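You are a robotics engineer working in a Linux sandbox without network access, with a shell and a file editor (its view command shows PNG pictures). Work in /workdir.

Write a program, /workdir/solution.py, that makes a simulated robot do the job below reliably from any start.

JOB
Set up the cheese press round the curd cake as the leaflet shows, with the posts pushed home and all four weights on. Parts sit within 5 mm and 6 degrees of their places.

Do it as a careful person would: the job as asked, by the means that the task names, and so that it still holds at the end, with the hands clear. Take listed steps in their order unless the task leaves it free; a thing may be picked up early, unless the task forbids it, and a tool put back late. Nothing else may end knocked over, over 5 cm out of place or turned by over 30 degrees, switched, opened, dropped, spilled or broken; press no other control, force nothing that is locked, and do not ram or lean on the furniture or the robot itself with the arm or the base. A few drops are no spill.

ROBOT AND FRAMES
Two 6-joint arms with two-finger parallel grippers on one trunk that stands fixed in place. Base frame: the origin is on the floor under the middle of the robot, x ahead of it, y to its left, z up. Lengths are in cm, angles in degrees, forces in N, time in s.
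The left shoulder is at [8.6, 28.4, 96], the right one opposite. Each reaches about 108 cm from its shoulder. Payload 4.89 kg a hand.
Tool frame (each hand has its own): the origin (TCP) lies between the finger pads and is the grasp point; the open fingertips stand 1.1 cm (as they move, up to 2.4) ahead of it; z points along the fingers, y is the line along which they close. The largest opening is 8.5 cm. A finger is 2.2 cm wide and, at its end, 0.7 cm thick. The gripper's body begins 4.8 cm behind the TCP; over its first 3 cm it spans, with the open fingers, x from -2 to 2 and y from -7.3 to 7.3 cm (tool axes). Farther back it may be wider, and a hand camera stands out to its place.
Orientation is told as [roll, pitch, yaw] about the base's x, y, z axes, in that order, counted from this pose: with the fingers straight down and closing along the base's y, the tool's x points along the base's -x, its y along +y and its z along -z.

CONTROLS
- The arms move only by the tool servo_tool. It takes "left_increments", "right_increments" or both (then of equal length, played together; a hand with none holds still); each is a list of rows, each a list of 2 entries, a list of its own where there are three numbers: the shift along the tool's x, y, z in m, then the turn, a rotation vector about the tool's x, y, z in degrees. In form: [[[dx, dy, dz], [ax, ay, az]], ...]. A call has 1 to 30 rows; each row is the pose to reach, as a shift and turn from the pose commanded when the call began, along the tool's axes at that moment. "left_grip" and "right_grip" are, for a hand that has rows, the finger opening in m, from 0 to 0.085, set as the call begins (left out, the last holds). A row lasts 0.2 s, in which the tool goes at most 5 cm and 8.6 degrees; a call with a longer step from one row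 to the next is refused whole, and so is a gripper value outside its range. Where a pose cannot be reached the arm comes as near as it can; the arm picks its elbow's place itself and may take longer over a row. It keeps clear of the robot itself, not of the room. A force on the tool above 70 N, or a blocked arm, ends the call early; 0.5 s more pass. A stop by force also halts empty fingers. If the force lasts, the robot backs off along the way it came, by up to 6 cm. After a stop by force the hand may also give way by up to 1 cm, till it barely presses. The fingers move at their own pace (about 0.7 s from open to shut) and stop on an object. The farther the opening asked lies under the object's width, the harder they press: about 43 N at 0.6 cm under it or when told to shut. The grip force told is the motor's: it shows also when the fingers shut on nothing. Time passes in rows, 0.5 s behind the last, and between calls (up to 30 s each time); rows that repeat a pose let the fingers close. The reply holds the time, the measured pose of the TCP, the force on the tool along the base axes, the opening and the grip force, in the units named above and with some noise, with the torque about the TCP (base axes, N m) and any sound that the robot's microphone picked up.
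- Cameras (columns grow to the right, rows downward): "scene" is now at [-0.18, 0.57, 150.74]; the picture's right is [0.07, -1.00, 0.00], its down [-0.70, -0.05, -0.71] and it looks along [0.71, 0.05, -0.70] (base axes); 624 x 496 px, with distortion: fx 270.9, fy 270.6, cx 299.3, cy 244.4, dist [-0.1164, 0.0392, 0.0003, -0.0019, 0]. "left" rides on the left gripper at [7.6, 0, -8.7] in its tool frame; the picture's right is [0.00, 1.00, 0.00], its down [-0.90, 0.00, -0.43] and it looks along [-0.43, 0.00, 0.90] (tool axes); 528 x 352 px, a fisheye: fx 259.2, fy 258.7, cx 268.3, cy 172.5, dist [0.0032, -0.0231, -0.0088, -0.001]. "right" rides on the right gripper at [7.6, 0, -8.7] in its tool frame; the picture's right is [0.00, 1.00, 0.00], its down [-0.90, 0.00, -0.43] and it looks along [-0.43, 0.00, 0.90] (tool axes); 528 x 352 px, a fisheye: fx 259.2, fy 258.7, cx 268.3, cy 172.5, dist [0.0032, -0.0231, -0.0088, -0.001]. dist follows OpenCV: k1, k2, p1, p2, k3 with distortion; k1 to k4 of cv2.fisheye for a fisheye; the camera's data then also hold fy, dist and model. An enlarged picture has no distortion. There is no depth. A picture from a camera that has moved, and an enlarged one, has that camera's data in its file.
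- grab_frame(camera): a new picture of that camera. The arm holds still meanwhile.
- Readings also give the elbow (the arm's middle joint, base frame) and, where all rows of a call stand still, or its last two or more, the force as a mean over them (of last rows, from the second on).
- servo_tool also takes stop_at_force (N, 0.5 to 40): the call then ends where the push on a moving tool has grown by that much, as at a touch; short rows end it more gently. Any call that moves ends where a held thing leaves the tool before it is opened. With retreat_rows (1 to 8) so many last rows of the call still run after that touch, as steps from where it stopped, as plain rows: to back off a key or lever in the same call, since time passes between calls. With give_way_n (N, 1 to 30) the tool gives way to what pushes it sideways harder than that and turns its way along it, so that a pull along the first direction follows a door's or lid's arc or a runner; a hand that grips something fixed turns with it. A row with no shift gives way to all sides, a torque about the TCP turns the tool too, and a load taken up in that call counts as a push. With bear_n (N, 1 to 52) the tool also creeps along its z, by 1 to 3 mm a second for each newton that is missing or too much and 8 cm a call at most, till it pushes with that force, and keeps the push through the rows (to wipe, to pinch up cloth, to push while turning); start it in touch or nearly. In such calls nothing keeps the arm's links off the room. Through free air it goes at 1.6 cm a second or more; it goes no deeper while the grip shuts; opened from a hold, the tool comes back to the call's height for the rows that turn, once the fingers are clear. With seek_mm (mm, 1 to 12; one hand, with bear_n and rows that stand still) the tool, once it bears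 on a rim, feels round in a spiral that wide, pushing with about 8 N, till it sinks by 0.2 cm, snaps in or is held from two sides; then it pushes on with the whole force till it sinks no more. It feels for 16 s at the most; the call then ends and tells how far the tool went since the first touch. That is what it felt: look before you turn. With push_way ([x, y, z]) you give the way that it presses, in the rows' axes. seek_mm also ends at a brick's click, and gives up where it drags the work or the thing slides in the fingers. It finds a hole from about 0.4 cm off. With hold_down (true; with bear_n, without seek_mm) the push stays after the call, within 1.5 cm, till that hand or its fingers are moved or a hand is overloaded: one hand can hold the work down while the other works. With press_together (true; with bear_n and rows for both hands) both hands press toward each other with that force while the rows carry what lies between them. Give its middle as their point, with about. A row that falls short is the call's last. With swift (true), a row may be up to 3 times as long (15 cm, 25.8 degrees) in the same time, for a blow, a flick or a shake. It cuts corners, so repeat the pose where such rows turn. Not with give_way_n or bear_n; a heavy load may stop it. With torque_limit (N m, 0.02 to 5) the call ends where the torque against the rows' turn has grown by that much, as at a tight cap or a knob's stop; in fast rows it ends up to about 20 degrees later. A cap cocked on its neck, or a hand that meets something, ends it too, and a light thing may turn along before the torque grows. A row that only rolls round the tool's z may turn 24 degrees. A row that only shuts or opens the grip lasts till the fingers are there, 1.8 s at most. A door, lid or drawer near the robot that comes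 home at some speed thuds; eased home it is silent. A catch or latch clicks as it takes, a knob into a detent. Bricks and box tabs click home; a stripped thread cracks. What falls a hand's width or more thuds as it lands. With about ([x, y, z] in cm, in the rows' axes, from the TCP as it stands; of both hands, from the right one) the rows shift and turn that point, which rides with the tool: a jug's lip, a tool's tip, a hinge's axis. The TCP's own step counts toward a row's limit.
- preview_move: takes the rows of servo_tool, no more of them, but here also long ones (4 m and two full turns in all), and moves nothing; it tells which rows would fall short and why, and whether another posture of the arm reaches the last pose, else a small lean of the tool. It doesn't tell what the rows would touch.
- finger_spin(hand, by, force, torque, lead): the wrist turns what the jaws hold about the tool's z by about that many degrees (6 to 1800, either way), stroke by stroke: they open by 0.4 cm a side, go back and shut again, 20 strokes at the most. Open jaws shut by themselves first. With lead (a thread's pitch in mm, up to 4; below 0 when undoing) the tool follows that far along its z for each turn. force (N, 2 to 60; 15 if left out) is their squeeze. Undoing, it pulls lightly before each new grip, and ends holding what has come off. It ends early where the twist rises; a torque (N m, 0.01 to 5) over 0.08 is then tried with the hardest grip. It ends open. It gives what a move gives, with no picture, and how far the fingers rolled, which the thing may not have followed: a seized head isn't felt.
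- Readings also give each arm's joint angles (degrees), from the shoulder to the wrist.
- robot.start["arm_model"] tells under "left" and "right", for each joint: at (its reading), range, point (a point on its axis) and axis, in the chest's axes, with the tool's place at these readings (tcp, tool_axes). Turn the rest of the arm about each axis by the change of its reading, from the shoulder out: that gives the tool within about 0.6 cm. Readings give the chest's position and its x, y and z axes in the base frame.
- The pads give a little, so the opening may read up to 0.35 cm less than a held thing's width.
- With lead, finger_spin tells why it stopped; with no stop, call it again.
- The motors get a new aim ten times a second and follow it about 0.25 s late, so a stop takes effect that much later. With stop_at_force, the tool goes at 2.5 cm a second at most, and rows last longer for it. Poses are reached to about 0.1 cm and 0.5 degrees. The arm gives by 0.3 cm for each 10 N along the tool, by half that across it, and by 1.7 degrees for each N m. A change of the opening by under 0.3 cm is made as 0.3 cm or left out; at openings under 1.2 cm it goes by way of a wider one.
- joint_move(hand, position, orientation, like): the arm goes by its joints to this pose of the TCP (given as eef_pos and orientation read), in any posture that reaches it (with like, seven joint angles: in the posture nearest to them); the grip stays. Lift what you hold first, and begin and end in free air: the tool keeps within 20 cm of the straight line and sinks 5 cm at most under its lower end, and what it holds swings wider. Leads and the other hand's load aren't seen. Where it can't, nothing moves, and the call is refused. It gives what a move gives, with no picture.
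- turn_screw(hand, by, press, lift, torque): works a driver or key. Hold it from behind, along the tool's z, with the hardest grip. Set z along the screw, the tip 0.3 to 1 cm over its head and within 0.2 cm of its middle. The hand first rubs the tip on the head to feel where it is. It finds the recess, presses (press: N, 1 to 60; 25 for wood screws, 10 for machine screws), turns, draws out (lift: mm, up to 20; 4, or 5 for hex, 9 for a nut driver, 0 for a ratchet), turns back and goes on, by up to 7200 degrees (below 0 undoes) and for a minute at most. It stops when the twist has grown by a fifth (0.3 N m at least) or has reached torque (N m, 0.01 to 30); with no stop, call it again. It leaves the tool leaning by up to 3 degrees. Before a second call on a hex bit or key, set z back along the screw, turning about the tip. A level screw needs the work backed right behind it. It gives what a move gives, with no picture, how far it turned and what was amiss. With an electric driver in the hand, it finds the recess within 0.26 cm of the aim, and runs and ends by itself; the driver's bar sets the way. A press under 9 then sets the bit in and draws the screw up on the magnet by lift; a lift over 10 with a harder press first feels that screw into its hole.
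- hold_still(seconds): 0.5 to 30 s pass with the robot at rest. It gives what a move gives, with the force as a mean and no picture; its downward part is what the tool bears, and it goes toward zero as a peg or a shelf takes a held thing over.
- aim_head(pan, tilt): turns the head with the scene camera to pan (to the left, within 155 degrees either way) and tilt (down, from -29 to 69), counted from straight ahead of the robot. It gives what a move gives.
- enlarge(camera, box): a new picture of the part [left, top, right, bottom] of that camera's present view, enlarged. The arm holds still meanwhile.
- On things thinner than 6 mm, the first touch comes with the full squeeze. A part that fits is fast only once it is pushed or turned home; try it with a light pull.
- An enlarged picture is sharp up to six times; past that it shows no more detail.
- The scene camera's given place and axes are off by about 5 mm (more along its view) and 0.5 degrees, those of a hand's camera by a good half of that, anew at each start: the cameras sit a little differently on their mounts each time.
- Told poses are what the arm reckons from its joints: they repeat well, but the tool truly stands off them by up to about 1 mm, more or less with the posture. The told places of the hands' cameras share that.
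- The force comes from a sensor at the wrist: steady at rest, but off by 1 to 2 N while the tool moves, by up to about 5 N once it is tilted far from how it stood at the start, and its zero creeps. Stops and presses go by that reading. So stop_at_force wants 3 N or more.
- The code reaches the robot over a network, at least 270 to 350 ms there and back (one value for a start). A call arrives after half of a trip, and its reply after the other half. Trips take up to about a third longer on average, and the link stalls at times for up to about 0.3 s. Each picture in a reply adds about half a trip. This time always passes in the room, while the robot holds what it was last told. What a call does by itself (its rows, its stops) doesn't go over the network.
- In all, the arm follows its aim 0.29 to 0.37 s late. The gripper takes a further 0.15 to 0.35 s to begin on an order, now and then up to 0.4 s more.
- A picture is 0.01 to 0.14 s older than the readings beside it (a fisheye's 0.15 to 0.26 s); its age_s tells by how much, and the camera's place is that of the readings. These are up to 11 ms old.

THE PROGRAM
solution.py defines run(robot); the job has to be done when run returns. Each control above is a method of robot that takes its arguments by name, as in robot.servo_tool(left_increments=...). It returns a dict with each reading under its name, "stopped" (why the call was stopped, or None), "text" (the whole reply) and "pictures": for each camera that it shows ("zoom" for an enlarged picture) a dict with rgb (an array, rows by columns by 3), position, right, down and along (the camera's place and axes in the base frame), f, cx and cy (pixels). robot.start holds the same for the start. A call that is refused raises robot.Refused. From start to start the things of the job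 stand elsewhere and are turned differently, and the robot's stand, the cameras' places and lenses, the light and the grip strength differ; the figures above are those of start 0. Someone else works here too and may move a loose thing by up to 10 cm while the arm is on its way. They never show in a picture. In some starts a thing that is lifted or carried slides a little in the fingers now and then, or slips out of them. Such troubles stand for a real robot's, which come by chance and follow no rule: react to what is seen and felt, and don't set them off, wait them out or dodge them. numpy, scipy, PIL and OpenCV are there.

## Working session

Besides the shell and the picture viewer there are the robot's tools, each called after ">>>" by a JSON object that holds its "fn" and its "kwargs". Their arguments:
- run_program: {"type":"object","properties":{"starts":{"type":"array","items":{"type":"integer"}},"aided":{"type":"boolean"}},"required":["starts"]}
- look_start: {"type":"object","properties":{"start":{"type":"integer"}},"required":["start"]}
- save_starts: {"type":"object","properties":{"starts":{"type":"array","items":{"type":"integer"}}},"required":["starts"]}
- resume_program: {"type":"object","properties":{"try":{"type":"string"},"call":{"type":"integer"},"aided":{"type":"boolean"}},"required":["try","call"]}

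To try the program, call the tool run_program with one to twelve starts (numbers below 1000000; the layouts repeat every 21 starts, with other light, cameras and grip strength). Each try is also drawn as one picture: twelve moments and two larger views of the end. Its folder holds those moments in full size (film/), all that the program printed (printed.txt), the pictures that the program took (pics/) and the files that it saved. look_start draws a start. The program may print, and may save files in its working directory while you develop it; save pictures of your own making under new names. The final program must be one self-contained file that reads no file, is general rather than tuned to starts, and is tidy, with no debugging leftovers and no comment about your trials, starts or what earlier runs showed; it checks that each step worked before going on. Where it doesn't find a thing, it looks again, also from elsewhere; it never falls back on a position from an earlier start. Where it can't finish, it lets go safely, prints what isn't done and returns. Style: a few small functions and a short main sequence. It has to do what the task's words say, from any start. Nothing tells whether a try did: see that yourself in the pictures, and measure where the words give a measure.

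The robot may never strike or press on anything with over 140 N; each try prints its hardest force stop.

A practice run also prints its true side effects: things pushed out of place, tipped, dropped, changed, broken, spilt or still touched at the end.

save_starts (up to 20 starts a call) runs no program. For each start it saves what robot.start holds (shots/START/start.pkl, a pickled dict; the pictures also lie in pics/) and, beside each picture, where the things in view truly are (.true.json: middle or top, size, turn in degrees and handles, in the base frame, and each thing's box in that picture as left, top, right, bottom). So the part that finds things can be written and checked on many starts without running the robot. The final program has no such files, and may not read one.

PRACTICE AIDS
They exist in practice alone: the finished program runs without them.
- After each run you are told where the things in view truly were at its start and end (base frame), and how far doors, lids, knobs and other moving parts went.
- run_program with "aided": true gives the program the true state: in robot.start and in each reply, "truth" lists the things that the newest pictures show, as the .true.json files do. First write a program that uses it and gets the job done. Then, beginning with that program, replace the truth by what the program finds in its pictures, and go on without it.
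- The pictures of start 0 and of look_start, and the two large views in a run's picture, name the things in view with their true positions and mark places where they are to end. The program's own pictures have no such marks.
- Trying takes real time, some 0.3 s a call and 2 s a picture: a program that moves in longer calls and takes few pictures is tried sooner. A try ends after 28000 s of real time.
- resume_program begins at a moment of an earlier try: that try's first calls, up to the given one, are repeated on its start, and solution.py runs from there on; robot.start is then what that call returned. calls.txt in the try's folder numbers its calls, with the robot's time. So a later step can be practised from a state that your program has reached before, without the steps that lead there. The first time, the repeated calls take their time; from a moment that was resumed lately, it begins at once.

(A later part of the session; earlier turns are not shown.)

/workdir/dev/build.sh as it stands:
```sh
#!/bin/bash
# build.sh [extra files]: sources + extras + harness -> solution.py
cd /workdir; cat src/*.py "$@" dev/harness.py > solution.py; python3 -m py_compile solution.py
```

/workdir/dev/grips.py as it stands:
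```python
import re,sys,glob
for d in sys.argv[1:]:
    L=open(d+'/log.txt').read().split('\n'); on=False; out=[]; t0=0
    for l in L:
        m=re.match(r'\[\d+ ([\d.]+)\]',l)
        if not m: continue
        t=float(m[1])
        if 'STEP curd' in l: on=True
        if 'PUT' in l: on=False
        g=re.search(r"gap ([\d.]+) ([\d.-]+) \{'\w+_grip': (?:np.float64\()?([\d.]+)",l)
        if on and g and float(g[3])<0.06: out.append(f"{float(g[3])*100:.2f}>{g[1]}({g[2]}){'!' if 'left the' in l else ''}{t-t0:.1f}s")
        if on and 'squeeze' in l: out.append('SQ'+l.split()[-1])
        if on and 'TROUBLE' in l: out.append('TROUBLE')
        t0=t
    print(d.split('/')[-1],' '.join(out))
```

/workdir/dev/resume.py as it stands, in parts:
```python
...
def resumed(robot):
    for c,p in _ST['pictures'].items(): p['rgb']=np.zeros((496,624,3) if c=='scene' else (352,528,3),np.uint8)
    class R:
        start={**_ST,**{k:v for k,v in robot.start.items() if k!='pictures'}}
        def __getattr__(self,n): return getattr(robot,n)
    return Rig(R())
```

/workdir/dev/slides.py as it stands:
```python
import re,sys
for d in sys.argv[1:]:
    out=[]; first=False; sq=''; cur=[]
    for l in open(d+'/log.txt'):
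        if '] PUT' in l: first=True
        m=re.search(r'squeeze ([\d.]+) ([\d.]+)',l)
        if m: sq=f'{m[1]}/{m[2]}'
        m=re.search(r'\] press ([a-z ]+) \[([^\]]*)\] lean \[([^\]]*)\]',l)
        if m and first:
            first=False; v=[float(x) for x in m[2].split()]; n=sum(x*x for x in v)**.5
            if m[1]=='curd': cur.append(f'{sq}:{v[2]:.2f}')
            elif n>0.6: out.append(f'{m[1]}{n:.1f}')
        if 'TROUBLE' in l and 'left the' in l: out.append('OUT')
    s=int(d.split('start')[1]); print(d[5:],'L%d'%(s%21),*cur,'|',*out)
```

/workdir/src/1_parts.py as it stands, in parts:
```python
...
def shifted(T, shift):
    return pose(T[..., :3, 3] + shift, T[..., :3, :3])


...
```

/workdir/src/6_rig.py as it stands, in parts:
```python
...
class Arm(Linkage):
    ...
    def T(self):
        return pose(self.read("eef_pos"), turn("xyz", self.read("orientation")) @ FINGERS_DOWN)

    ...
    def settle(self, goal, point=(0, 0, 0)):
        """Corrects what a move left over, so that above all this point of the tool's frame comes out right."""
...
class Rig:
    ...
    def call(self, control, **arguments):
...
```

>>> {"fn": "run_program", "kwargs": {"starts": [50,51,52,53,54,55,56,57,58,59,60,61]}}

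```text
start 50: the program ran to its end; ended at 1413 s after 665 calls; force stops 0; side effects: none; picture: runs/067_start50/film.png
truly, at the start (base frame, cm): press base middle [79.6, -5.7, 76.0], turned -82.0 degrees; whey pan middle [70.0, 13.7, 75.0], turned 58.0 degrees; curd cake middle [92.9, 36.2, 76.5], turned 48.0 degrees; cheese mould middle [66.0, 29.9, 77.7], turned 68.0 degrees; follower middle [97.0, 8.3, 75.8], turned -119.0 degrees; pusher block middle [69.5, -28.5, 76.5], turned -52.0 degrees; top board middle [93.1, -32.4, 80.1], turned -87.0 degrees; large weight middle [66.3, -17.5, 75.4], turned 96.0 degrees; large weight middle [85.3, -48.5, 75.4], turned -105.0 degrees; small weight middle [71.9, -39.7, 75.0], turned -88.0 degrees; small weight middle [67.1, -50.3, 75.0], turned -129.0 degrees; press post middle [78.8, 38.0, 84.4], turned -122.0 degrees; press post middle [83.9, 34.8, 84.4], turned -122.0 degrees; press post middle [75.6, 32.9, 84.4], turned -122.0 degrees; press post middle [80.6, 29.7, 84.4], turned -122.0 degrees; post rack middle [79.7, 33.8, 76.2], turned -122.0 degrees
truly, at the end (base frame, cm): press base middle [79.6, -5.7, 76.0], turned -82.0 degrees; whey pan middle [79.7, -5.6, 78.2], turned 41.0 degrees; curd cake middle [79.7, -5.6, 80.4], turned 76.0 degrees; cheese mould middle [79.7, -5.5, 81.3], turned 46.0 degrees; follower middle [79.6, -5.5, 84.7], turned -129.0 degrees; pusher block middle [79.5, -5.5, 86.6], turned -37.0 degrees; top board middle [79.6, -5.7, 95.2], turned -82.0 degrees; large weight middle [79.5, -5.7, 92.0], turned 98.0 degrees; large weight middle [79.5, -5.8, 94.8], turned -73.0 degrees; small weight middle [79.5, -5.8, 99.3], turned -61.0 degrees; small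 weight middle [79.6, -5.7, 97.2], turned -91.0 degrees; press post middle [83.7, 1.6, 84.6], turned -148.0 degrees; press post middle [73.7, 0.1, 84.6], turned -148.0 degrees; press post middle [85.6, -11.5, 84.6], turned -147.0 degrees; press post middle [75.5, -12.9, 84.6], turned -154.0 degrees
The cheese press is set up.

start 51: the program ran to its end; ended at 1300 s after 588 calls; force stops 0; side effects: none; picture: runs/067_start51/film.png
truly, at the start (base frame, cm): press base middle [78.0, 1.1, 76.0], turned -92.0 degrees; whey pan middle [70.6, 17.9, 75.0], turned -91.0 degrees; curd cake middle [95.6, 8.6, 76.5], turned -36.0 degrees; cheese mould middle [73.5, 30.6, 77.7], turned 108.0 degrees; follower middle [72.3, -14.8, 75.8], turned 98.0 degrees; pusher block middle [66.1, 5.3, 76.5], turned 28.0 degrees; top board middle [90.1, -32.4, 80.1], turned -88.0 degrees; large weight middle [93.7, -3.4, 75.4], turned 53.0 degrees; large weight middle [67.5, -24.5, 75.4], turned 126.0 degrees; small weight middle [95.7, -17.9, 75.0], turned -50.0 degrees; small weight middle [94.7, -46.9, 75.0], turned -64.0 degrees; press post middle [80.9, 46.3, 84.4], turned -91.0 degrees; press post middle [86.9, 46.3, 84.4], turned -91.0 degrees; press post middle [80.8, 40.3, 84.4], turned -91.0 degrees; press post middle [86.8, 40.3, 84.4], turned -91.0 degrees; post rack middle [83.9, 43.3, 76.2], turned -91.0 degrees
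truly, at the end (base frame, cm): press base middle [78.0, 1.1, 76.0], turned -92.0 degrees; whey pan middle [78.0, 1.1, 78.2], turned -96.0 degrees; cheese mould middle [77.9, 1.1, 81.3], turned 88.0 degrees; follower middle [77.9, 1.1, 84.7], turned 108.0 degrees; pusher block middle [77.9, 1.1, 86.6], turned 18.0 degrees; top board middle [78.0, 1.1, 95.2], turned -92.0 degrees; large weight middle [78.0, 1.1, 94.8], turned 26.0 degrees; large weight middle [78.0, 1.0, 92.0], turned 148.0 degrees; small weight middle [77.9, 1.1, 99.3], turned -34.0 degrees; small weight middle [77.9, 1.1, 97.2], turned -31.0 degrees; press post middle [82.9, -5.7, 84.6], turned -130.0 degrees; press post middle [72.7, -5.3, 84.6], turned -130.0 degrees; press post middle [83.4, 7.5, 84.6], turned -115.0 degrees; press post middle [73.2, 7.9, 84.6], turned -116.0 degrees
The cheese press is set up.

start 52: the program ran to its end; ended at 1333 s after 593 calls; force stops 0; side effects: none; picture: runs/067_start52/film.png
truly, at the start (base frame, cm): press base middle [90.1, 3.2, 76.0], turned -54.0 degrees; whey pan middle [67.9, 21.9, 75.0], turned 94.0 degrees; curd cake middle [83.4, 20.4, 77.2], turned -141.0 degrees; cheese mould middle [68.3, 40.6, 77.7], turned 46.0 degrees; follower middle [71.5, -5.1, 75.8], turned -83.0 degrees; pusher block middle [66.3, 11.4, 76.5], turned -149.0 degrees; top board middle [90.1, -23.8, 80.1], turned -94.0 degrees; large weight middle [75.6, -21.5, 75.4], turned -108.0 degrees; large weight middle [73.9, -33.1, 75.4], turned -95.0 degrees; small weight middle [66.1, -33.2, 75.0], turned 10.0 degrees; small weight middle [71.2, -48.0, 75.0], turned -26.0 degrees; press post middle [85.8, 40.5, 84.4], turned -109.0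 degrees; press post middle [91.5, 38.6, 84.4], turned -109.0 degrees; press post middle [83.8, 34.8, 84.4], turned -109.0 degrees; press post middle [89.5, 32.9, 84.4], turned -109.0 degrees
truly, at the end (base frame, cm): press base middle [90.1, 3.2, 76.0], turned -54.0 degrees; whey pan middle [90.1, 3.3, 78.2], turned 77.0 degrees; curd cake middle [90.1, 3.3, 80.4], turned -148.0 degrees; cheese mould middle [90.2, 3.3, 81.3], turned 16.0 degrees; follower middle [90.2, 3.3, 84.7], turned -84.0 degrees; pusher block middle [90.2, 3.3, 86.6], turned -167.0 degrees; top board middle [90.0, 3.2, 95.2], turned -54.0 degrees; large weight middle [90.0, 3.3, 94.8], turned -91.0 degrees; large weight middle [90.1, 3.2, 92.0], turned -60.0 degrees; small weight middle [90.0, 3.2, 97.2], turned 39.0 degrees; small weight middle [90.0, 3.2, 99.3], turned 10.0 degrees; press post middle [90.4, 11.5, 84.6], turned -131.0 degrees; press post middle [82.1, 5.6, 84.6], turned -132.0 degrees; press post middle [98.1, 0.8, 84.6], turned -133.0 degrees; press post middle [89.8, -5.1, 84.6], turned -138.0 degrees
The cheese press is set up.

start 53: the program ran to its end; ended at 1447 s after 654 calls; force stops 0; side effects: none; picture: runs/067_start53/film.png
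truly, at the start (base frame, cm): press base middle [81.0, -5.0, 76.0], turned -90.0 degrees; whey pan middle [66.0, 2.7, 75.0], turned -12.0 degrees; curd cake middle [94.4, 11.7, 76.5], turned -52.0 degrees; cheese mould middle [68.6, 28.7, 77.7], turned -59.0 degrees; follower middle [96.4, -9.7, 75.8], turned 139.0 degrees; pusher block middle [70.0, -41.8, 76.5], turned -65.0 degrees; top board middle [94.4, -29.1, 80.1], turned 90.0 degrees; large weight middle [73.4, -25.5, 75.4], turned 115.0 degrees; large weight middle [80.3, -39.7, 75.4], turned 162.0 degrees; small weight middle [96.8, -46.0, 75.0], turned 144.0 degrees; small weight middle [82.5, -29.2, 75.0], turned -3.0 degrees; press post middle [82.4, 38.3, 84.4], turned -71.0 degrees; press post middle [88.0, 40.3, 84.4], turned -71.0 degrees; press post middle [84.3, 32.6, 84.4], turned -71.0 degrees; press post middle [90.0, 34.6, 84.4], turned -71.0 degrees
truly, at the end (base frame, cm): press base middle [81.0, -5.0, 76.0], turned -90.0 degrees; whey pan middle [81.0, -5.0, 78.2], turned -26.0 degrees; cheese mould middle [81.0, -5.0, 81.3], turned -83.0 degrees; follower middle [80.9, -5.1, 84.7], turned 145.0 degrees; pusher block middle [80.8, -5.0, 86.6], turned -34.0 degrees; top board middle [81.0, -5.0, 95.2], turned 90.0 degrees; large weight middle [80.9, -5.0, 92.0], turned 126.0 degrees; large weight middle [80.9, -5.1, 94.8], turned -179.0 degrees; small weight middle [81.0, -5.0, 99.3], turned 174.0 degrees; small weight middle [80.9, -5.0, 97.2], turned 16.0 degrees; press post middle [86.1, 1.6, 84.6], turned -96.0 degrees; press post middle [75.9, 1.6, 84.6], turned -94.0 degrees; press post middle [86.1, -11.6, 84.6], turned -102.0 degrees; press post middle [75.9, -11.6, 84.6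], turned -101.0 degrees
Trouble with the large weight: the large weight is not where it was seen.
The cheese press is set up.

start 54: the program ran to its end; ended at 1463 s after 661 calls; force stops 0; side effects: none; picture: runs/067_start54/film.png
truly, at the start (base frame, cm): press base middle [81.6, -0.5, 76.0], turned -90.0 degrees; whey pan middle [65.6, 19.3, 75.0], turned -2.0 degrees; curd cake middle [64.9, 30.0, 76.5], turned 99.0 degrees; cheese mould middle [74.4, 30.5, 77.7], turned 172.0 degrees; follower middle [66.2, 4.7, 75.8], turned 129.0 degrees; pusher block middle [68.7, -13.2, 76.5], turned 105.0 degrees; top board middle [83.2, -25.2, 80.1], turned -90.0 degrees; large weight middle [66.1, -28.2, 75.4], turned -133.0 degrees; large weight middle [100.7, -41.5, 75.4], turned -69.0 degrees; small weight middle [66.1, -42.7, 75.0], turned 87.0 degrees; small weight middle [74.5, -43.0, 75.0], turned 72.0 degrees; press post middle [85.9, 33.7, 84.4], turned -84.0 degrees; press post middle [91.9, 34.3, 84.4], turned -84.0 degrees; press post middle [86.6, 27.7, 84.4], turned -84.0 degrees; press post middle [92.5, 28.3, 84.4], turned -84.0 degrees; curd saucer middle [86.0, 17.0, 74.3], turned -90.0 degrees
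truly, at the end (base frame, cm): press base middle [81.6, -0.5, 76.0], turned -90.0 degrees; whey pan middle [81.6, -0.6, 78.2], turned -12.0 degrees; curd cake middle [81.5, -0.6, 80.4], turned 80.0 degrees; cheese mould middle [81.6, -0.6, 81.3], turned 153.0 degrees; follower middle [81.5, -0.6, 84.7], turned 123.0 degrees; pusher block middle [81.5, -0.6, 86.6], turned 120.0 degrees; top board middle [81.5, -0.5, 95.2], turned -91.0 degrees; large weight middle [81.5, -0.5, 92.0], turned -110.0 degrees; large weight middle [81.5, -0.5, 94.8], turned -40.0 degrees; small weight middle [81.5, -0.5, 97.2], turned 116.0 degrees; small weight middle [81.6, -0.5, 99.3], turned 101.0 degrees; press post middle [86.7, 6.0, 84.6], turned -103.0 degrees; press post middle [76.5, 6.1, 84.6], turned -103.0 degrees; press post middle [86.6, -7.2, 84.6], turned -109.0 degrees; press post middle [76.4, -7.1, 84.6], turned -108.0 degrees
Trouble with the pan: the pan is not where it was seen.
The cheese press is set up.

start 55: the program ran to its end; ended at 1331 s after 610 calls; force stops 0; side effects: none; picture: runs/067_start55/film.png
truly, at the start (base frame, cm): press base middle [81.0, 3.2, 76.0], turned -92.0 degrees; whey pan middle [97.8, -1.2, 75.0], turned 54.0 degrees; curd cake middle [91.6, 27.3, 76.9], turned 6.0 degrees; cheese mould middle [69.3, 36.2, 77.7], turned 83.0 degrees; follower middle [69.4, -12.9, 75.8], turned 9.0 degrees; pusher block middle [71.6, 16.4, 76.5], turned 9.0 degrees; top board middle [90.5, -43.9, 80.1], turned 169.0 degrees; large weight middle [79.9, -12.1, 75.4], turned 114.0 degrees; large weight middle [62.8, -21.9, 75.4], turned 5.0 degrees; small weight middle [68.8, -42.3, 75.0], turned -103.0 degrees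; small weight middle [77.6, -30.4, 75.0], turned -96.0 degrees; press post middle [84.7, 44.5, 84.4], turned -117.0 degrees; press post middle [90.0, 41.8, 84.4], turned -117.0 degrees; press post middle [82.0, 39.1, 84.4], turned -117.0 degrees; press post middle [87.3, 36.4, 84.4], turned -117.0 degrees
truly, at the end (base frame, cm): press base middle [81.0, 3.2, 76.0], turned -92.0 degrees; whey pan middle [81.0, 3.1, 78.2], turned 60.0 degrees; cheese mould middle [81.0, 3.2, 81.3], turned 62.0 degrees; follower middle [81.0, 3.3, 84.7], turned 31.0 degrees; pusher block middle [81.0, 3.2, 86.6], turned 1.0 degrees; top board middle [80.9, 3.3, 95.2], turned -92.0 degrees; large weight middle [81.0, 3.2, 94.8], turned 124.0 degrees; large weight middle [80.9, 3.3, 92.0], turned 27.0 degrees; small weight middle [81.0, 3.2, 97.2], turned -68.0 degrees; small weight middle [80.9, 3.2, 99.3], turned -75.0 degrees; press post middle [85.9, -3.6, 84.6], turned -157.0 degrees; press post middle [75.7, -3.2, 84.6], turned -155.0 degrees; press post middle [86.4, 9.6, 84.6], turned -130.0 degrees; press post middle [76.2, 10.0, 84.6], turned -140.0 degrees
The cheese press is set up.

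start 56: the program ran to its end; ended at 1798 s after 810 calls; force stops 0; side effects: none; picture: runs/067_start56/film.png
truly, at the start (base frame, cm): press base middle [91.6, -14.0, 76.0], turned -133.0 degrees; whey pan middle [71.3, 26.0, 75.0], turned -69.0 degrees; curd cake middle [88.8, 11.7, 76.9], turned -41.0 degrees; cheese mould middle [101.9, 22.0, 77.7], turned 105.0 degrees; follower middle [71.0, 6.6, 75.8], turned -12.0 degrees; pusher block middle [72.8, -8.8, 76.5], turned 34.0 degrees; top board middle [89.5, -38.0, 80.1], turned 12.0 degrees; large weight middle [72.6, -24.3, 75.4], turned -61.0 degrees; large weight middle [68.7, -37.3, 75.4], turned -145.0 degrees; small weight middle [90.9, -58.3, 75.0], turned -8.0 degrees; small weight middle [70.5, -52.7, 75.0], turned -48.0 degrees; press post middle [84.0, 32.0, 84.4], turned -90.0 degrees; press post middle [90.0, 32.0, 84.4], turned -90.0 degrees; press post middle [84.0, 26.0, 84.4], turned -90.0 degrees; press post middle [90.0, 26.0, 84.4], turned -90.0 degrees
truly, at the end (base frame, cm): press base middle [91.6, -14.0, 76.0], turned -133.0 degrees; whey pan middle [91.5, -14.0, 78.2], turned -103.0 degrees; curd cake middle [91.5, -14.0, 80.4], turned -44.0 degrees; cheese mould middle [91.5, -14.0, 81.3], turned 109.0 degrees; follower middle [91.5, -14.0, 84.7], turned -32.0 degrees; pusher block middle [91.4, -14.0, 86.6], turned 27.0 degrees; top board middle [91.6, -14.0, 95.2], turned 46.0 degrees; large weight middle [91.5, -14.0, 94.8], turned -62.0 degrees; large weight middle [91.6, -13.9, 92.0], turned -113.0 degrees; small weight middle [91.5, -14.0, 99.3], turned 21.0 degrees; small weight middle [91.5, -14.0, 97.2], turned -13.0 degrees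; press post middle [92.4, -5.7, 84.6], turned -115.0 degrees; press post middle [83.3, -15.2, 84.6], turned -121.0 degrees; press post middle [99.8, -12.7, 84.6], turned -109.0 degrees; press post middle [90.8, -22.3, 84.6], turned -105.0 degrees
Trouble with the large weight: the right arm did not get to its goal: stopped in row 14 (right hand): the held thing left the tool; the commanded pose is now the measured one.
Trouble with the large weight: the right arm did not get to its goal: stopped in row 5 (right hand): the held thing left the tool; the commanded pose is now the measured one.
The cheese press is set up.

start 57: the program ran to its end; ended at 1359 s after 607 calls; force stops 0; side effects: none; picture: runs/067_start57/film.png
truly, at the start (base frame, cm): press base middle [89.4, 6.7, 76.0], turned -27.0 degrees; whey pan middle [68.6, 25.0, 75.0], turned -87.0 degrees; curd cake middle [98.4, 41.1, 76.5], turned 4.0 degrees; cheese mould middle [69.8, 38.8, 77.7], turned -162.0 degrees; follower middle [66.2, 14.0, 75.8], turned -110.0 degrees; pusher block middle [71.4, -14.0, 76.5], turned -33.0 degrees; top board middle [89.9, -17.2, 80.1], turned -55.0 degrees; large weight middle [71.6, -3.5, 75.4], turned 101.0 degrees; large weight middle [65.9, -26.7, 75.4], turned -114.0 degrees; small weight middle [97.8, -39.5, 75.0], turned -60.0 degrees; small weight middle [88.4, -36.3, 75.0], turned -135.0 degrees; press post middle [82.9, 46.6, 84.4], turned -87.0 degrees; press post middle [88.9, 46.9, 84.4], turned -87.0 degrees; press post middle [83.2, 40.6, 84.4], turned -87.0 degrees; press post middle [89.2, 40.9, 84.4], turned -87.0 degrees
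truly, at the end (base frame, cm): press base middle [89.4, 6.7, 76.0], turned -27.0 degrees; whey pan middle [89.4, 6.7, 78.2], turned -93.0 degrees; curd cake middle [89.4, 6.7, 80.4], turned 1.0 degrees; cheese mould middle [89.3, 6.7, 81.3], turned 170.0 degrees; follower middle [89.3, 6.6, 84.7], turned -119.0 degrees; pusher block middle [89.3, 6.6, 86.6], turned -12.0 degrees; top board middle [89.3, 6.6, 95.2], turned -28.0 degrees; large weight middle [89.3, 6.6, 94.8], turned 109.0 degrees; large weight middle [89.2, 6.6, 92.0], turned -87.0 degrees; small weight middle [89.3, 6.6, 99.3], turned -34.0 degrees; small weight middle [89.3, 6.6, 97.2], turned -109.0 degrees; press post middle [97.6, 8.2, 84.6], turned -111.0 degrees; press post middle [85.9, 14.2, 84.6], turned -106.0 degrees; press post middle [92.9, -0.9, 84.6], turned -118.0 degrees; press post middle [81.2, 5.2, 84.6], turned -111.0 degrees
The cheese press is set up.

start 58: the program ran to its end; ended at 1578 s after 684 calls; force stops 0; side effects: none; picture: runs/067_start58/film.png
truly, at the start (base frame, cm): press base middle [87.0, -3.4, 76.0], turned 102.0 degrees; whey pan middle [68.8, 12.6, 75.0], turned -105.0 degrees; curd cake middle [80.3, 12.2, 76.9], turned -65.0 degrees; cheese mould middle [72.9, 32.7, 77.7], turned 44.0 degrees; follower middle [66.0, 0.0, 75.8], turned -102.0 degrees; pusher block middle [71.8, -10.1, 76.5], turned -23.0 degrees; top board middle [93.9, -25.5, 80.1], turned 2.0 degrees; large weight middle [74.6, -30.1, 75.4], turned 0.0 degrees; large weight middle [62.5, -32.6, 75.4], turned -39.0 degrees; small weight middle [70.7, -18.3, 75.0], turned 156.0 degrees; small weight middle [94.6, -39.8, 75.0], turned -107.0 degrees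; press post middle [95.8, 35.3, 84.4], turned -104.0 degrees; press post middle [101.6, 33.8, 84.4], turned -104.0 degrees; press post middle [94.4, 29.5, 84.4], turned -104.0 degrees; press post middle [100.2, 28.0, 84.4], turned -104.0 degrees; curd saucer middle [86.0, 17.0, 74.3], turned -90.0 degrees
truly, at the end (base frame, cm): press base middle [87.0, -3.4, 76.0], turned 102.0 degrees; whey pan middle [87.1, -3.5, 78.2], turned -114.0 degrees; curd cake middle [87.1, -3.4, 80.4], turned -78.0 degrees; cheese mould middle [87.1, -3.5, 81.3], turned 20.0 degrees; follower middle [87.1, -3.5, 84.7], turned -120.0 degrees; pusher block middle [87.0, -3.5, 86.6], turned -17.0 degrees; top board middle [87.0, -3.4, 95.2], turned -78.0 degrees; large weight middle [86.9, -3.4, 94.8], turned 12.0 degrees; large weight middle [86.9, -3.3, 92.0], turned -21.0 degrees; small weight middle [87.0, -3.3, 97.2], turned 168.0 degrees; small weight middle [86.9, -3.4, 99.3], turned -83.0 degrees; press post middle [90.7, 4.0, 84.6], turned -126.0 degrees; press post middle [80.7, 2.0, 84.6], turned -127.0 degrees; press post middle [93.4, -8.9, 84.6], turned -132.0 degrees; press post middle [83.4, -10.9, 84.6], turned -126.0 degrees
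Trouble with the mould: the mould is not where it was seen.
The cheese press is set up.

start 59: the program ran to its end; ended at 1520 s after 648 calls; force stops 0; side effects: none; picture: runs/067_start59/film.png
truly, at the start (base frame, cm): press base middle [79.4, 0.7, 76.0], turned 90.0 degrees; whey pan middle [68.7, 38.2, 75.0], turned 133.0 degrees; curd cake middle [87.1, 26.5, 76.9], turned 178.0 degrees; cheese mould middle [100.5, 44.5, 77.7], turned -139.0 degrees; follower middle [72.2, 20.2, 75.8], turned 80.0 degrees; pusher block middle [90.8, -4.1, 76.5], turned -99.0 degrees; top board middle [90.9, -20.7, 80.1], turned -77.0 degrees; large weight middle [65.8, -2.2, 75.4], turned 67.0 degrees; large weight middle [69.5, -24.8, 75.4], turned 167.0 degrees; small weight middle [70.8, -35.9, 75.0], turned 39.0 degrees; small weight middle [96.5, -38.1, 75.0], turned -43.0 degrees; press post middle [81.9, 50.3, 84.4], turned -105.0 degrees; press post middle [87.7, 48.7, 84.4], turned -105.0 degrees; press post middle [80.4, 44.5, 84.4], turned -105.0 degrees; press post middle [86.2, 42.9, 84.4], turned -105.0 degrees
truly, at the end (base frame, cm): press base middle [79.4, 0.7, 76.0], turned 90.0 degrees; whey pan middle [79.5, 0.8, 78.2], turned 101.0 degrees; cheese mould middle [79.4, 0.9, 81.3], turned -158.0 degrees; follower middle [79.4, 1.0, 84.7], turned 68.0 degrees; pusher block middle [79.5, 1.0, 86.6], turned -101.0 degrees; top board middle [79.3, 0.7, 95.2], turned -90.0 degrees; large weight middle [79.3, 0.7, 92.0], turned 73.0 degrees; large weight middle [79.3, 0.7, 94.8], turned -175.0 degrees; small weight middle [79.3, 0.7, 97.2], turned 69.0 degrees; small weight middle [79.3, 0.8, 99.3], turned -13.0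 degrees; press post middle [84.5, -5.9, 84.6], turned -144.0 degrees; press post middle [74.3, -5.8, 84.6], turned -144.0 degrees; press post middle [84.6, 7.3, 84.6], turned -133.0 degrees; press post middle [74.4, 7.4, 84.6], turned -133.0 degrees
Trouble with the large weight: the hand met something on its way down to the large weight.
The cheese press is set up.

start 60: the program ran to its end; ended at 1356 s after 599 calls; force stops 0; side effects: none; picture: runs/067_start60/film.png
truly, at the start (base frame, cm): press base middle [93.5, -1.2, 76.0], turned -77.0 degrees; whey pan middle [67.6, 22.1, 75.0], turned 98.0 degrees; curd cake middle [75.0, 9.4, 76.5], turned -52.0 degrees; cheese mould middle [79.0, -2.2, 77.7], turned -179.0 degrees; follower middle [69.6, -4.5, 75.8], turned 122.0 degrees; pusher block middle [65.7, -35.4, 76.5], turned 57.0 degrees; top board middle [81.9, -45.8, 80.1], turned -82.0 degrees; large weight middle [87.0, -18.1, 75.4], turned -45.0 degrees; large weight middle [74.8, -25.9, 75.4], turned -114.0 degrees; small weight middle [72.0, -16.5, 75.0], turned -73.0 degrees; small weight middle [64.0, -27.5, 75.0], turned -23.0 degrees; press post middle [88.0, 38.4, 84.4], turned -113.0 degrees; press post middle [93.5, 36.0, 84.4], turned -113.0 degrees; press post middle [85.6, 32.9, 84.4], turned -113.0 degrees; press post middle [91.1, 30.5, 84.4], turned -113.0 degrees
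truly, at the end (base frame, cm): press base middle [93.5, -1.2, 76.0], turned -77.0 degrees; whey pan middle [93.5, -1.2, 78.2], turned 75.0 degrees; curd cake middle [93.4, -1.2, 80.4], turned -63.0 degrees; cheese mould middle [93.5, -1.1, 81.3], turned -177.0 degrees; follower middle [93.4, -1.1, 84.7], turned 129.0 degrees; pusher block middle [93.4, -1.1, 86.6], turned 83.0 degrees; top board middle [93.5, -1.2, 95.2], turned -77.0 degrees; large weight middle [93.5, -1.3, 94.8], turned -36.0 degrees; large weight middle [93.5, -1.2, 92.0], turned -100.0 degrees; small weight middle [93.4, -1.2, 99.3], turned -65.0 degrees; small weight middle [93.4, -1.3, 97.2], turned -2.0 degrees; press post middle [96.9, 6.4, 84.6], turned -136.0 degrees; press post middle [87.0, 4.1, 84.6], turned -136.0 degrees; press post middle [100.0, -6.4, 84.6], turned -139.0 degrees; press post middle [90.0, -8.8, 84.6], turned -143.0 degrees
The cheese press is set up.

start 61: the program ran to its end; ended at 1351 s after 605 calls; force stops 0; side effects: none; picture: runs/067_start61/film.png
truly, at the start (base frame, cm): press base middle [93.4, -5.0, 76.0], turned 9.0 degrees; whey pan middle [73.0, 4.8, 75.0], turned -99.0 degrees; curd cake middle [102.3, 33.4, 76.5], turned 77.0 degrees; cheese mould middle [68.7, 20.7, 77.7], turned -11.0 degrees; follower middle [76.9, -15.2, 75.8], turned -20.0 degrees; pusher block middle [76.1, -6.1, 76.5], turned -144.0 degrees; top board middle [86.2, -33.2, 80.1], turned -8.0 degrees; large weight middle [67.8, -26.7, 75.4], turned -141.0 degrees; large weight middle [88.6, -53.1, 75.4], turned -159.0 degrees; small weight middle [70.9, -38.7, 75.0], turned -53.0 degrees; small weight middle [66.4, -50.2, 75.0], turned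 106.0 degrees; press post middle [78.9, 36.5, 84.4], turned -89.0 degrees; press post middle [84.9, 36.6, 84.4], turned -89.0 degrees; press post middle [79.0, 30.5, 84.4], turned -89.0 degrees; press post middle [85.0, 30.6, 84.4], turned -89.0 degrees
truly, at the end (base frame, cm): press base middle [93.4, -5.0, 76.0], turned 9.0 degrees; whey pan middle [93.5, -5.0, 78.2], turned -106.0 degrees; curd cake middle [93.5, -5.0, 80.4], turned 79.0 degrees; cheese mould middle [93.4, -5.0, 81.3], turned -33.0 degrees; follower middle [93.4, -5.0, 84.7], turned -12.0 degrees; pusher block middle [93.4, -5.1, 86.6], turned -145.0 degrees; top board middle [93.4, -5.0, 95.2], turned 9.0 degrees; large weight middle [93.4, -5.0, 92.0], turned -127.0 degrees; large weight middle [93.4, -5.0, 94.8], turned -126.0 degrees; small weight middle [93.5, -4.9, 99.3], turned -30.0 degrees; small weight middle [93.4, -5.0, 97.2], turned 145.0 degrees; press post middle [100.7, -9.1, 84.6], turned -99.0 degrees; press post middle [87.7, -11.0, 84.6], turned -117.0 degrees; press post middle [99.2, 1.0, 84.6], turned -106.0 degrees; press post middle [86.1, -0.9, 84.6], turned -110.0 degrees
The cheese press is set up.
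```

```bash
cd /workdir; python3 dev/grips.py runs/067_* | sed -E 's/[0-9.]+s / /g' | cut -c1-200; grep -n -B12 -A3 "TROUBLE the hand met" runs/067_start59/log.txt | cut -c1-210; grep -A60 "TROUBLE the hand met" runs/067_start59/log.txt | grep -E "sought|STEP" | cut -c1-200
```

```text
067_start50 5.80>5.84(0.0) 5.59>5.56(0.6) 5.31>5.28(1.2) 5.03>5.12(1.0)! SQ1.07 5.80>5.8(0.0) 5.55>5.52(0.0) 5.27>5.24(0.8) 4.99>5.08(0.4)! SQ0.83 5.70>5.68(0.0) 5.43>5.4(0.3) 5.15>5.12(1.3) 4.87>4.96
067_start51 5.80>5.84(0.0) 5.59>5.52(0.2) 5.27>5.25(1.5) 5.00>5.0(1.9) SQ1.93
067_start52 5.80>5.83(0.0) 5.58>5.56(0.5) 5.31>5.28(0.6) 5.03>5.04(1.9) SQ1.75
067_start53 5.80>5.84(0.1) 5.59>5.56(0.5) 5.31>5.28(1.1) 5.03>5.08(1.9) SQ1.97
067_start54 5.80>5.83(0.1) 5.58>5.57(0.2) 5.32>5.28(0.6) 5.03>5.04(2.0) SQ2.18
067_start55 5.80>5.81(0.0) 5.56>5.51(0.4) 5.26>5.27(1.0) 5.02>5.03(1.9) SQ1.82
067_start56 5.80>5.8(0.0) 5.55>5.52(0.6) 5.27>5.35(0.6)! 5.10>6.11(0.1)! SQ1.03 5.80>5.8(0.1) 5.55>5.52(0.9) 5.27>5.35(0.4)! 5.10>5.25(4.0)! SQ1.05 5.70>5.71(0.2) 5.46>5.48(1.0) 5.19>5.27(0.5)! 5.02>5
067_start57 5.80>5.85(0.2) 5.60>5.58(0.8) 5.33>5.26(1.1) 5.01>4.95(2.6) SQ2.52
067_start58 5.80>5.81(0.1) 5.56>5.51(0.1) 5.26>5.24(0.9) 4.99>5.02(1.8) SQ1.75
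067_start59 5.80>5.8(0.1) 5.55>5.48(0.1) 5.23>5.24(0.9) 4.99>5.0(1.6) SQ1.85
067_start60 5.80>5.84(0.1) 5.59>5.52(0.3) 5.27>5.2(1.5) 4.95>4.97(2.3) SQ2.42
067_start61 5.80>5.84(0.1) 5.59>5.52(0.3) 5.27>5.28(0.8) 5.03>5.08(1.7) SQ1.8
519-[446 1009.7]    look 173 scene overview<take_stock 948
520-[447 1009.7]    look 174 left side_views<take_stock 186
521-[448 1009.7]    look 175 right side_views<take_stock 188
522-[448 1009.7] STEP large weight [65.8  -2.12 74.05] right 39 
523-[449 1017.2]    . r 13 [44.01, -47.98, 112.02] [-0.2, 0.0, 114.1] F [-0.3, -1.4, 0.1] gap 8.52 0.0  
524-[450 1019.3]    . r 3 [44.0, -47.98, 112.02] [-0.2, -0.1, 114.1] F [-0.06, -1.34, 0.18] gap 7.32 0.0 {'right_grip': 0.0728} 
525-[451 1023.9]    . r 17 [65.23, -1.94, 89.23] [0.2, 39.0, 168.2] F [1.3, -1.7, -1.9] gap 7.32 0.0  
526-[452 1023.9]    look 176 right close_look<approach 695
527-[452 1023.9] close_look large weight [ 0.03  0.1  -0.  ] large weight ev88
528-[453 1026.0]    . r 2 [65.33, -1.95, 89.23] [0.2, 39.0, 168.2] F [1.0, -1.4, -2.2] gap 7.32 0.0  
529-[454 1033.1]    . r 30 [65.37, -1.94, 77.44] [0.2, 39.0, 168.2] F [1.3, -0.8, -1.6] gap 7.32 0.1 {'stop_at_force': 6} 
530-[455 1034.7]    . r 2 [65.35, -1.98, 77.18] [0.3, 39.0, 168.2] F [1.0, -0.7, -2.0] gap 7.32 0.1 {'stop_at_force': 6} ["stopped in row 2 (right hand): the force on the tool changed by as much as was asked; t
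531:[455 1034.7] TROUBLE the hand met something on its way down to the large weight
532-[456 1038.9]    . r 15 [65.34, -1.96, 84.18] [0.2, 39.0, 168.2] F [0.9, -0.8, -2.5] gap 7.32 0.0 {'stop_at_force': 15} 
533-[457 1040.6]    . l 3 [44.0, 47.96, 111.96] [0.2, -45.1, -53.0] F [0.01, 1.74, -0.54] gap 8.52 0.1 {'left_grip': 0.085} 
534-[458 1045.3]    . r 18 [43.9, -48.08, 111.86] [-0.1, -0.3, 114.1] F [0.2, -0.9, 0.1] gap 7.32 0.1  
[494 1155.4] sought heights [('large weight', [65.8, -9.7, 75.4], 1, 0.95)] MISSING [] 6
[494 1155.4] STEP large weight [65.85 -9.67 74.07] right 39 
```

```bash
cd /workdir && python3 dev/grips.py runs/067_start5[06] | sed -E 's/[0-9.]+s / /g; s/(SQ[0-9.]+)/\1\n   /g'; awk '/STEP curd/,/PUT/' runs/067_start56/log.txt | grep -v "   look" | cut -c1-135 | head -24; python3 dev/slides.py runs/067_*
```

```text
067_start50 5.80>5.84(0.0) 5.59>5.56(0.6) 5.31>5.28(1.2) 5.03>5.12(1.0)! SQ1.07
    5.80>5.8(0.0) 5.55>5.52(0.0) 5.27>5.24(0.8) 4.99>5.08(0.4)! SQ0.83
    5.70>5.68(0.0) 5.43>5.4(0.3) 5.15>5.12(1.3) 4.87>4.96(1.2)! SQ1.23
    5.70>5.75(0.1) 5.50>5.45(0.0) 5.20>5.17(1.0) 4.92>5.8(1.2)! SQ0.95
    5.60>5.6(0.1) 5.35>5.28(0.3) 5.03>5.08(0.3)! 4.83>4.91(1.8)! SQ1.3
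    5.60>5.6(0.1) 5.35>5.28(0.1) 5.03>5.04(1.0) 4.79>4.8(1.9) SQ1.6
   
067_start56 5.80>5.8(0.0) 5.55>5.52(0.6) 5.27>5.35(0.6)! 5.10>6.11(0.1)! SQ1.03
    5.80>5.8(0.1) 5.55>5.52(0.9) 5.27>5.35(0.4)! 5.10>5.25(4.0)! SQ1.05
    5.70>5.71(0.2) 5.46>5.48(1.0) 5.19>5.27(0.5)! 5.02>5.12(0.6)! SQ0.98
    5.70>5.71(0.0) 5.46>5.44(0.7) 5.19>5.25(0.6)! 5.00>5.04(0.7)! SQ1.27
    5.60>5.65(0.0) 5.40>5.35(0.2) 5.10>5.04(1.2) 4.79>4.83(3.2) SQ2.58
   
[79 204.7] STEP curd [88.46 11.41 74.47] right 39 LYING 10
[80 212.2]    . r 17 [44.02, -47.99, 111.99] [-0.3, -0.3, -60.9] F [-0.4, -0.1, 0.5] gap 8.48 0.2  
[81 217.3]    . r 21 [44.02, -48.01, 111.99] [-0.3, -0.1, 167.2] F [-0.1, 0.1, 0.3] gap 8.48 0.1  
[82 219.3]    . r 3 [44.02, -48.01, 111.99] [-0.3, -0.1, 167.2] F [-0.22, 0.2, 0.17] gap 7.29 0.0 {'right_grip': 0.073} 
[83 221.3]    . r 5 [50.53, -40.08, 108.51] [-1.9, 3.5, 178.9] F [-0.3, -0.6, 0.3] gap 7.29 0.0  
[84 226.4]    . r 21 [88.68, 11.54, 85.67] [-0.9, 29.5, -138.4] F [-0.2, -0.3, 1.4] gap 7.29 0.1  
[85 226.4] close_look curd [0.04 0.05 0.  ] curd ev81
[86 228.3]    . r 2 [88.67, 11.55, 85.57] [-0.9, 29.5, -138.4] F [0.0, -0.8, 1.1] gap 7.29 0.0  
[87 229.7]    . r 2 [88.68, 11.55, 85.44] [-0.9, 29.5, -138.4] F [0.3, -0.9, 1.6] gap 7.29 0.1  
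[88 234.2]    . r 18 [88.7, 11.51, 78.44] [-0.9, 29.5, -138.4] F [0.5, -0.5, 1.6] gap 7.29 0.0 {'stop_at_force': 6} 
[89 234.2] close_look curd [-0.02  0.02 -0.  ] curd ev73
[90 236.1]    . r 2 [88.71, 11.6, 78.54] [-0.9, 29.5, -138.4] F [0.6, -0.6, 1.0] gap 7.29 0.1  
[91 237.8]    . r 3 [88.71, 11.6, 78.55] [-0.9, 29.5, -138.4] F [0.54, -0.37, 1.18] gap 6.59 0.0 {'right_grip': 0.066} 
[92 239.8]    . r 3 [88.71, 11.6, 78.54] [-0.9, 29.5, -138.4] F [0.56, -0.42, 1.19] gap 5.8 0.0 {'right_grip': np.float64(0.05799999999
[93 241.4]    . r 3 [88.71, 11.6, 78.55] [-0.9, 29.5, -138.4] F [0.56, -0.47, 1.28] gap 5.52 0.6 {'right_grip': 0.0555} 
[95 246.3]    . r 3 [88.72, 11.58, 78.47] [-0.9, 29.5, -138.4] F [0.6, -0.63, 1.64] gap 5.35 0.6 {'right_grip': 0.0527} ['stopped in ro
[97 250.8]    . r 3 [88.73, 11.57, 78.49] [-0.8, 29.5, -138.4] F [0.29, -0.84, 1.5] gap 6.11 0.1 {'right_grip': 0.051} ['stopped in row
[104 261.4] squeeze 5.21 1.03
[105 263.6]    . r 3 [88.75, 11.56, 78.52] [-0.8, 29.4, -138.3] F [0.3, -0.53, 1.48] gap 6.59 0.0 {'right_grip': 0.066} 
[106 265.5]    . r 3 [88.75, 11.55, 78.52] [-0.8, 29.4, -138.3] F [0.35, -0.56, 1.69] gap 5.8 0.1 {'right_grip': np.float64(0.057999999
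[107 267.1]    . r 3 [88.75, 11.55, 78.52] [-0.8, 29.4, -138.4] F [0.38, -0.52, 1.78] gap 5.52 0.9 {'right_grip': 0.0555} 
[109 271.8]    . r 3 [88.75, 11.54, 78.44] [-0.8, 29.4, -138.3] F [0.3, -0.41, 2.04] gap 5.35 0.4 {'right_grip': 0.0527} ['stopped in r
[111 276.6]    . r 3 [88.76, 11.54, 78.45] [-0.8, 29.3, -138.3] F [-0.03, -0.36, 1.72] gap 5.25 4.0 {'right_grip': 0.051} ['stopped in 
[118 287.2] squeeze 5.12 1.05
067_start50 L8 4.8/1.6:0.06 |
067_start51 L9 5.0/1.93:-0.21 |
067_start52 L10 5.04/1.75:0.07 |
067_start53 L11 5.08/1.97:-0.12 |
067_start54 L12 5.04/2.18:-0.17 |
067_start55 L13 5.03/1.82:0.02 |
067_start56 L14 4.83/2.58:0.21 | OUT OUT
067_start57 L15 4.95/2.52:-0.07 |
067_start58 L16 5.02/1.75:-0.08 |
067_start59 L17 5.0/1.85:-0.00 |
067_start60 L18 4.97/2.42:-0.12 |
067_start61 L19 5.08/1.8:-0.13 |
```

```bash
cd /workdir; awk '/STEP curd/,/PUT/' runs/067_start50/log.txt | grep -v "   look" | cut -c1-125 | head -16 | tail -9; cat > dev/e13.py <<'EOF'
def run(robot):
    rig=resumed(robot); arm=min(rig.arms,key=lambda a:a.T[2,3]); h=arm.name; T0=arm.T
    def curd(): return np.array([t['centre'] for t in rig.call('grab_frame',camera=h)['truth'] if t['name']=='curd cake'][0])
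    def ask(g,n=3,wig=0):
        rows=[[[wig*(k%2==0)/100,0,0],[0,0,0]] for k in range(n)]
        r=rig.call('servo_tool',**{h+'_increments':rows,h+'_grip':g/100})
        f=r[h+'_gripper_force']
        return f"{round(r[h+'_finger_gap']*100)%500}{'!' if r['stopped'] or f>4 else ''}"
    def wait(): rig.call('hold_still',seconds=2)
    c0=curd(); res={}
    V={'go5.22':(5.8,[5.22]),'go5.32':(5.8,[5.32]),'d.25':(5.8,[5.51,-.25]),'d.22':(5.8,[5.51,-.22]),'d.3':(5.8,[5.51,-.3]),
       'wig':(5.8,[5.51,-.25],8,.05),'far5.22':(6.6,[5.22]),'5.4d.25':(5.7,[5.42,-.25])}
    for k in range(4):
        for name,(s,seq,*kw) in V.items():
            ask(6.6); arm.settle(shifted(T0,(curd()-c0)*[1,1,0])); ask(s); o=[]
            for g in seq:
                o.append(ask(g if g>0 else arm.gap+g,*kw)); wait()
            res.setdefault(name,[]).append('>'.join(o)+f'={round(arm.gap*100)%500}')
    for d,v in res.items(): print(d,*v)
    ask(7)
EOF
dev/build.sh dev/resume.py dev/e13.py
```

```text
[93 254.8]    . l 2 [92.91, 36.51, 85.13] [-0.8, 30.5, 77.6] F [0.2, -0.5, 0.3] gap 7.32 0.0  
[94 259.3]    . l 18 [92.95, 36.54, 78.12] [-0.8, 30.5, 77.6] F [0.5, -1.1, -0.3] gap 7.32 0.0 {'stop_at_force': 6} 
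[95 259.3] close_look curd [-0.03 -0.02  0.  ] curd ev72
[96 261.3]    . l 2 [92.94, 36.43, 78.13] [-0.8, 30.5, 77.6] F [0.4, -1.1, -0.2] gap 7.32 0.1  
[97 263.3]    . l 3 [92.94, 36.44, 78.13] [-0.8, 30.5, 77.6] F [0.47, -1.16, -0.22] gap 6.64 0.1 {'left_grip': 0.066} 
[98 265.3]    . l 3 [92.94, 36.44, 78.13] [-0.8, 30.5, 77.6] F [0.47, -1.14, -0.19] gap 5.84 0.0 {'left_grip': np.float64(0.0
[99 266.8]    . l 3 [92.94, 36.44, 78.13] [-0.8, 30.5, 77.6] F [0.53, -1.15, -0.14] gap 5.56 0.6 {'left_grip': 0.0559} 
[101 271.7]    . l 3 [92.94, 36.45, 78.17] [-1.3, 30.3, 77.3] F [0.73, -0.78, -0.06] gap 5.28 1.2 {'left_grip': 0.05309999999
[103 276.7]    . l 3 [92.89, 36.47, 78.11] [-1.1, 30.3, 77.4] F [0.49, -0.9, 0.59] gap 5.12 1.0 {'left_grip': 0.0503000000000
```

>>> {"fn": "resume_program", "kwargs": {"try": "067_start56", "call": 91, "aided": true}}

```text
start 56: the program ran to its end; ended at 658 s after 226 calls; force stops 0; side effects: none; picture: runs/068_start56/film.png
truly, at the start (base frame, cm): press base middle [91.6, -14.0, 76.0], turned -133.0 degrees; whey pan middle [71.3, 26.0, 75.0], turned -69.0 degrees; curd cake middle [88.8, 11.7, 76.9], turned -41.0 degrees; cheese mould middle [101.9, 22.0, 77.7], turned 105.0 degrees; follower middle [71.0, 6.6, 75.8], turned -12.0 degrees; pusher block middle [72.8, -8.8, 76.5], turned 34.0 degrees; top board middle [89.5, -38.0, 80.1], turned 12.0 degrees; large weight middle [72.6, -24.3, 75.4], turned -61.0 degrees; large weight middle [68.7, -37.3, 75.4], turned -145.0 degrees; small weight middle [90.9, -58.3, 75.0], turned -8.0 degrees; small weight middle [70.5, -52.7, 75.0], turned -48.0 degrees; press post middle [84.0, 32.0, 84.4], turned -90.0 degrees; press post middle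 [90.0, 32.0, 84.4], turned -90.0 degrees; press post middle [84.0, 26.0, 84.4], turned -90.0 degrees; press post middle [90.0, 26.0, 84.4], turned -90.0 degrees
truly, at the end (base frame, cm): press base middle [91.6, -14.0, 76.0], turned -133.0 degrees; whey pan middle [91.5, -14.0, 78.2], turned -103.0 degrees; curd cake middle [89.7, 11.9, 76.5], turned -37.0 degrees; cheese mould middle [101.9, 22.0, 77.7], turned 105.0 degrees; follower middle [71.0, 6.6, 75.8], turned -12.0 degrees; pusher block middle [72.8, -8.8, 76.5], turned 34.0 degrees; top board middle [89.5, -38.0, 80.1], turned 12.0 degrees; large weight middle [72.6, -24.3, 75.4], turned -61.0 degrees; large weight middle [68.7, -37.3, 75.4], turned -145.0 degrees; small weight middle [90.9, -58.3, 75.0], turned -8.0 degrees; small weight middle [70.5, -52.7, 75.0], turned -48.0 degrees; press post middle [84.0, 32.0, 84.4], turned -90.0 degrees; press post middle [90.0, 32.0, 84.4], turned -90.0 degrees; press post middle [84.0, 26.0, 84.4], turned -90.0 degrees; press post middle [90.0, 26.0, 84.4], turned -90.0 degrees; curd saucer middle [82.7, 7.9, 74.3], turned -86.0 degrees
go5.22 25=25 12=12 12=12 12=12
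go5.32 40!=40 35=31 35=35 35=35
d.25 52>17=17 52>27=27 52>25=21 56>27=27
d.22 56>31=31 48>25=25 52>25=25 48>25=25
d.3 52>27!=31 52>17=17 56>27=27 52>27!=27
wig 52>21=21 48>17=17 48>31!=27 48>17=17
far5.22 27!=27 21=21 25=25 17=17
5.4d.25 40>25!=25 40>25!=25 48>31!=27 48>17=17
```

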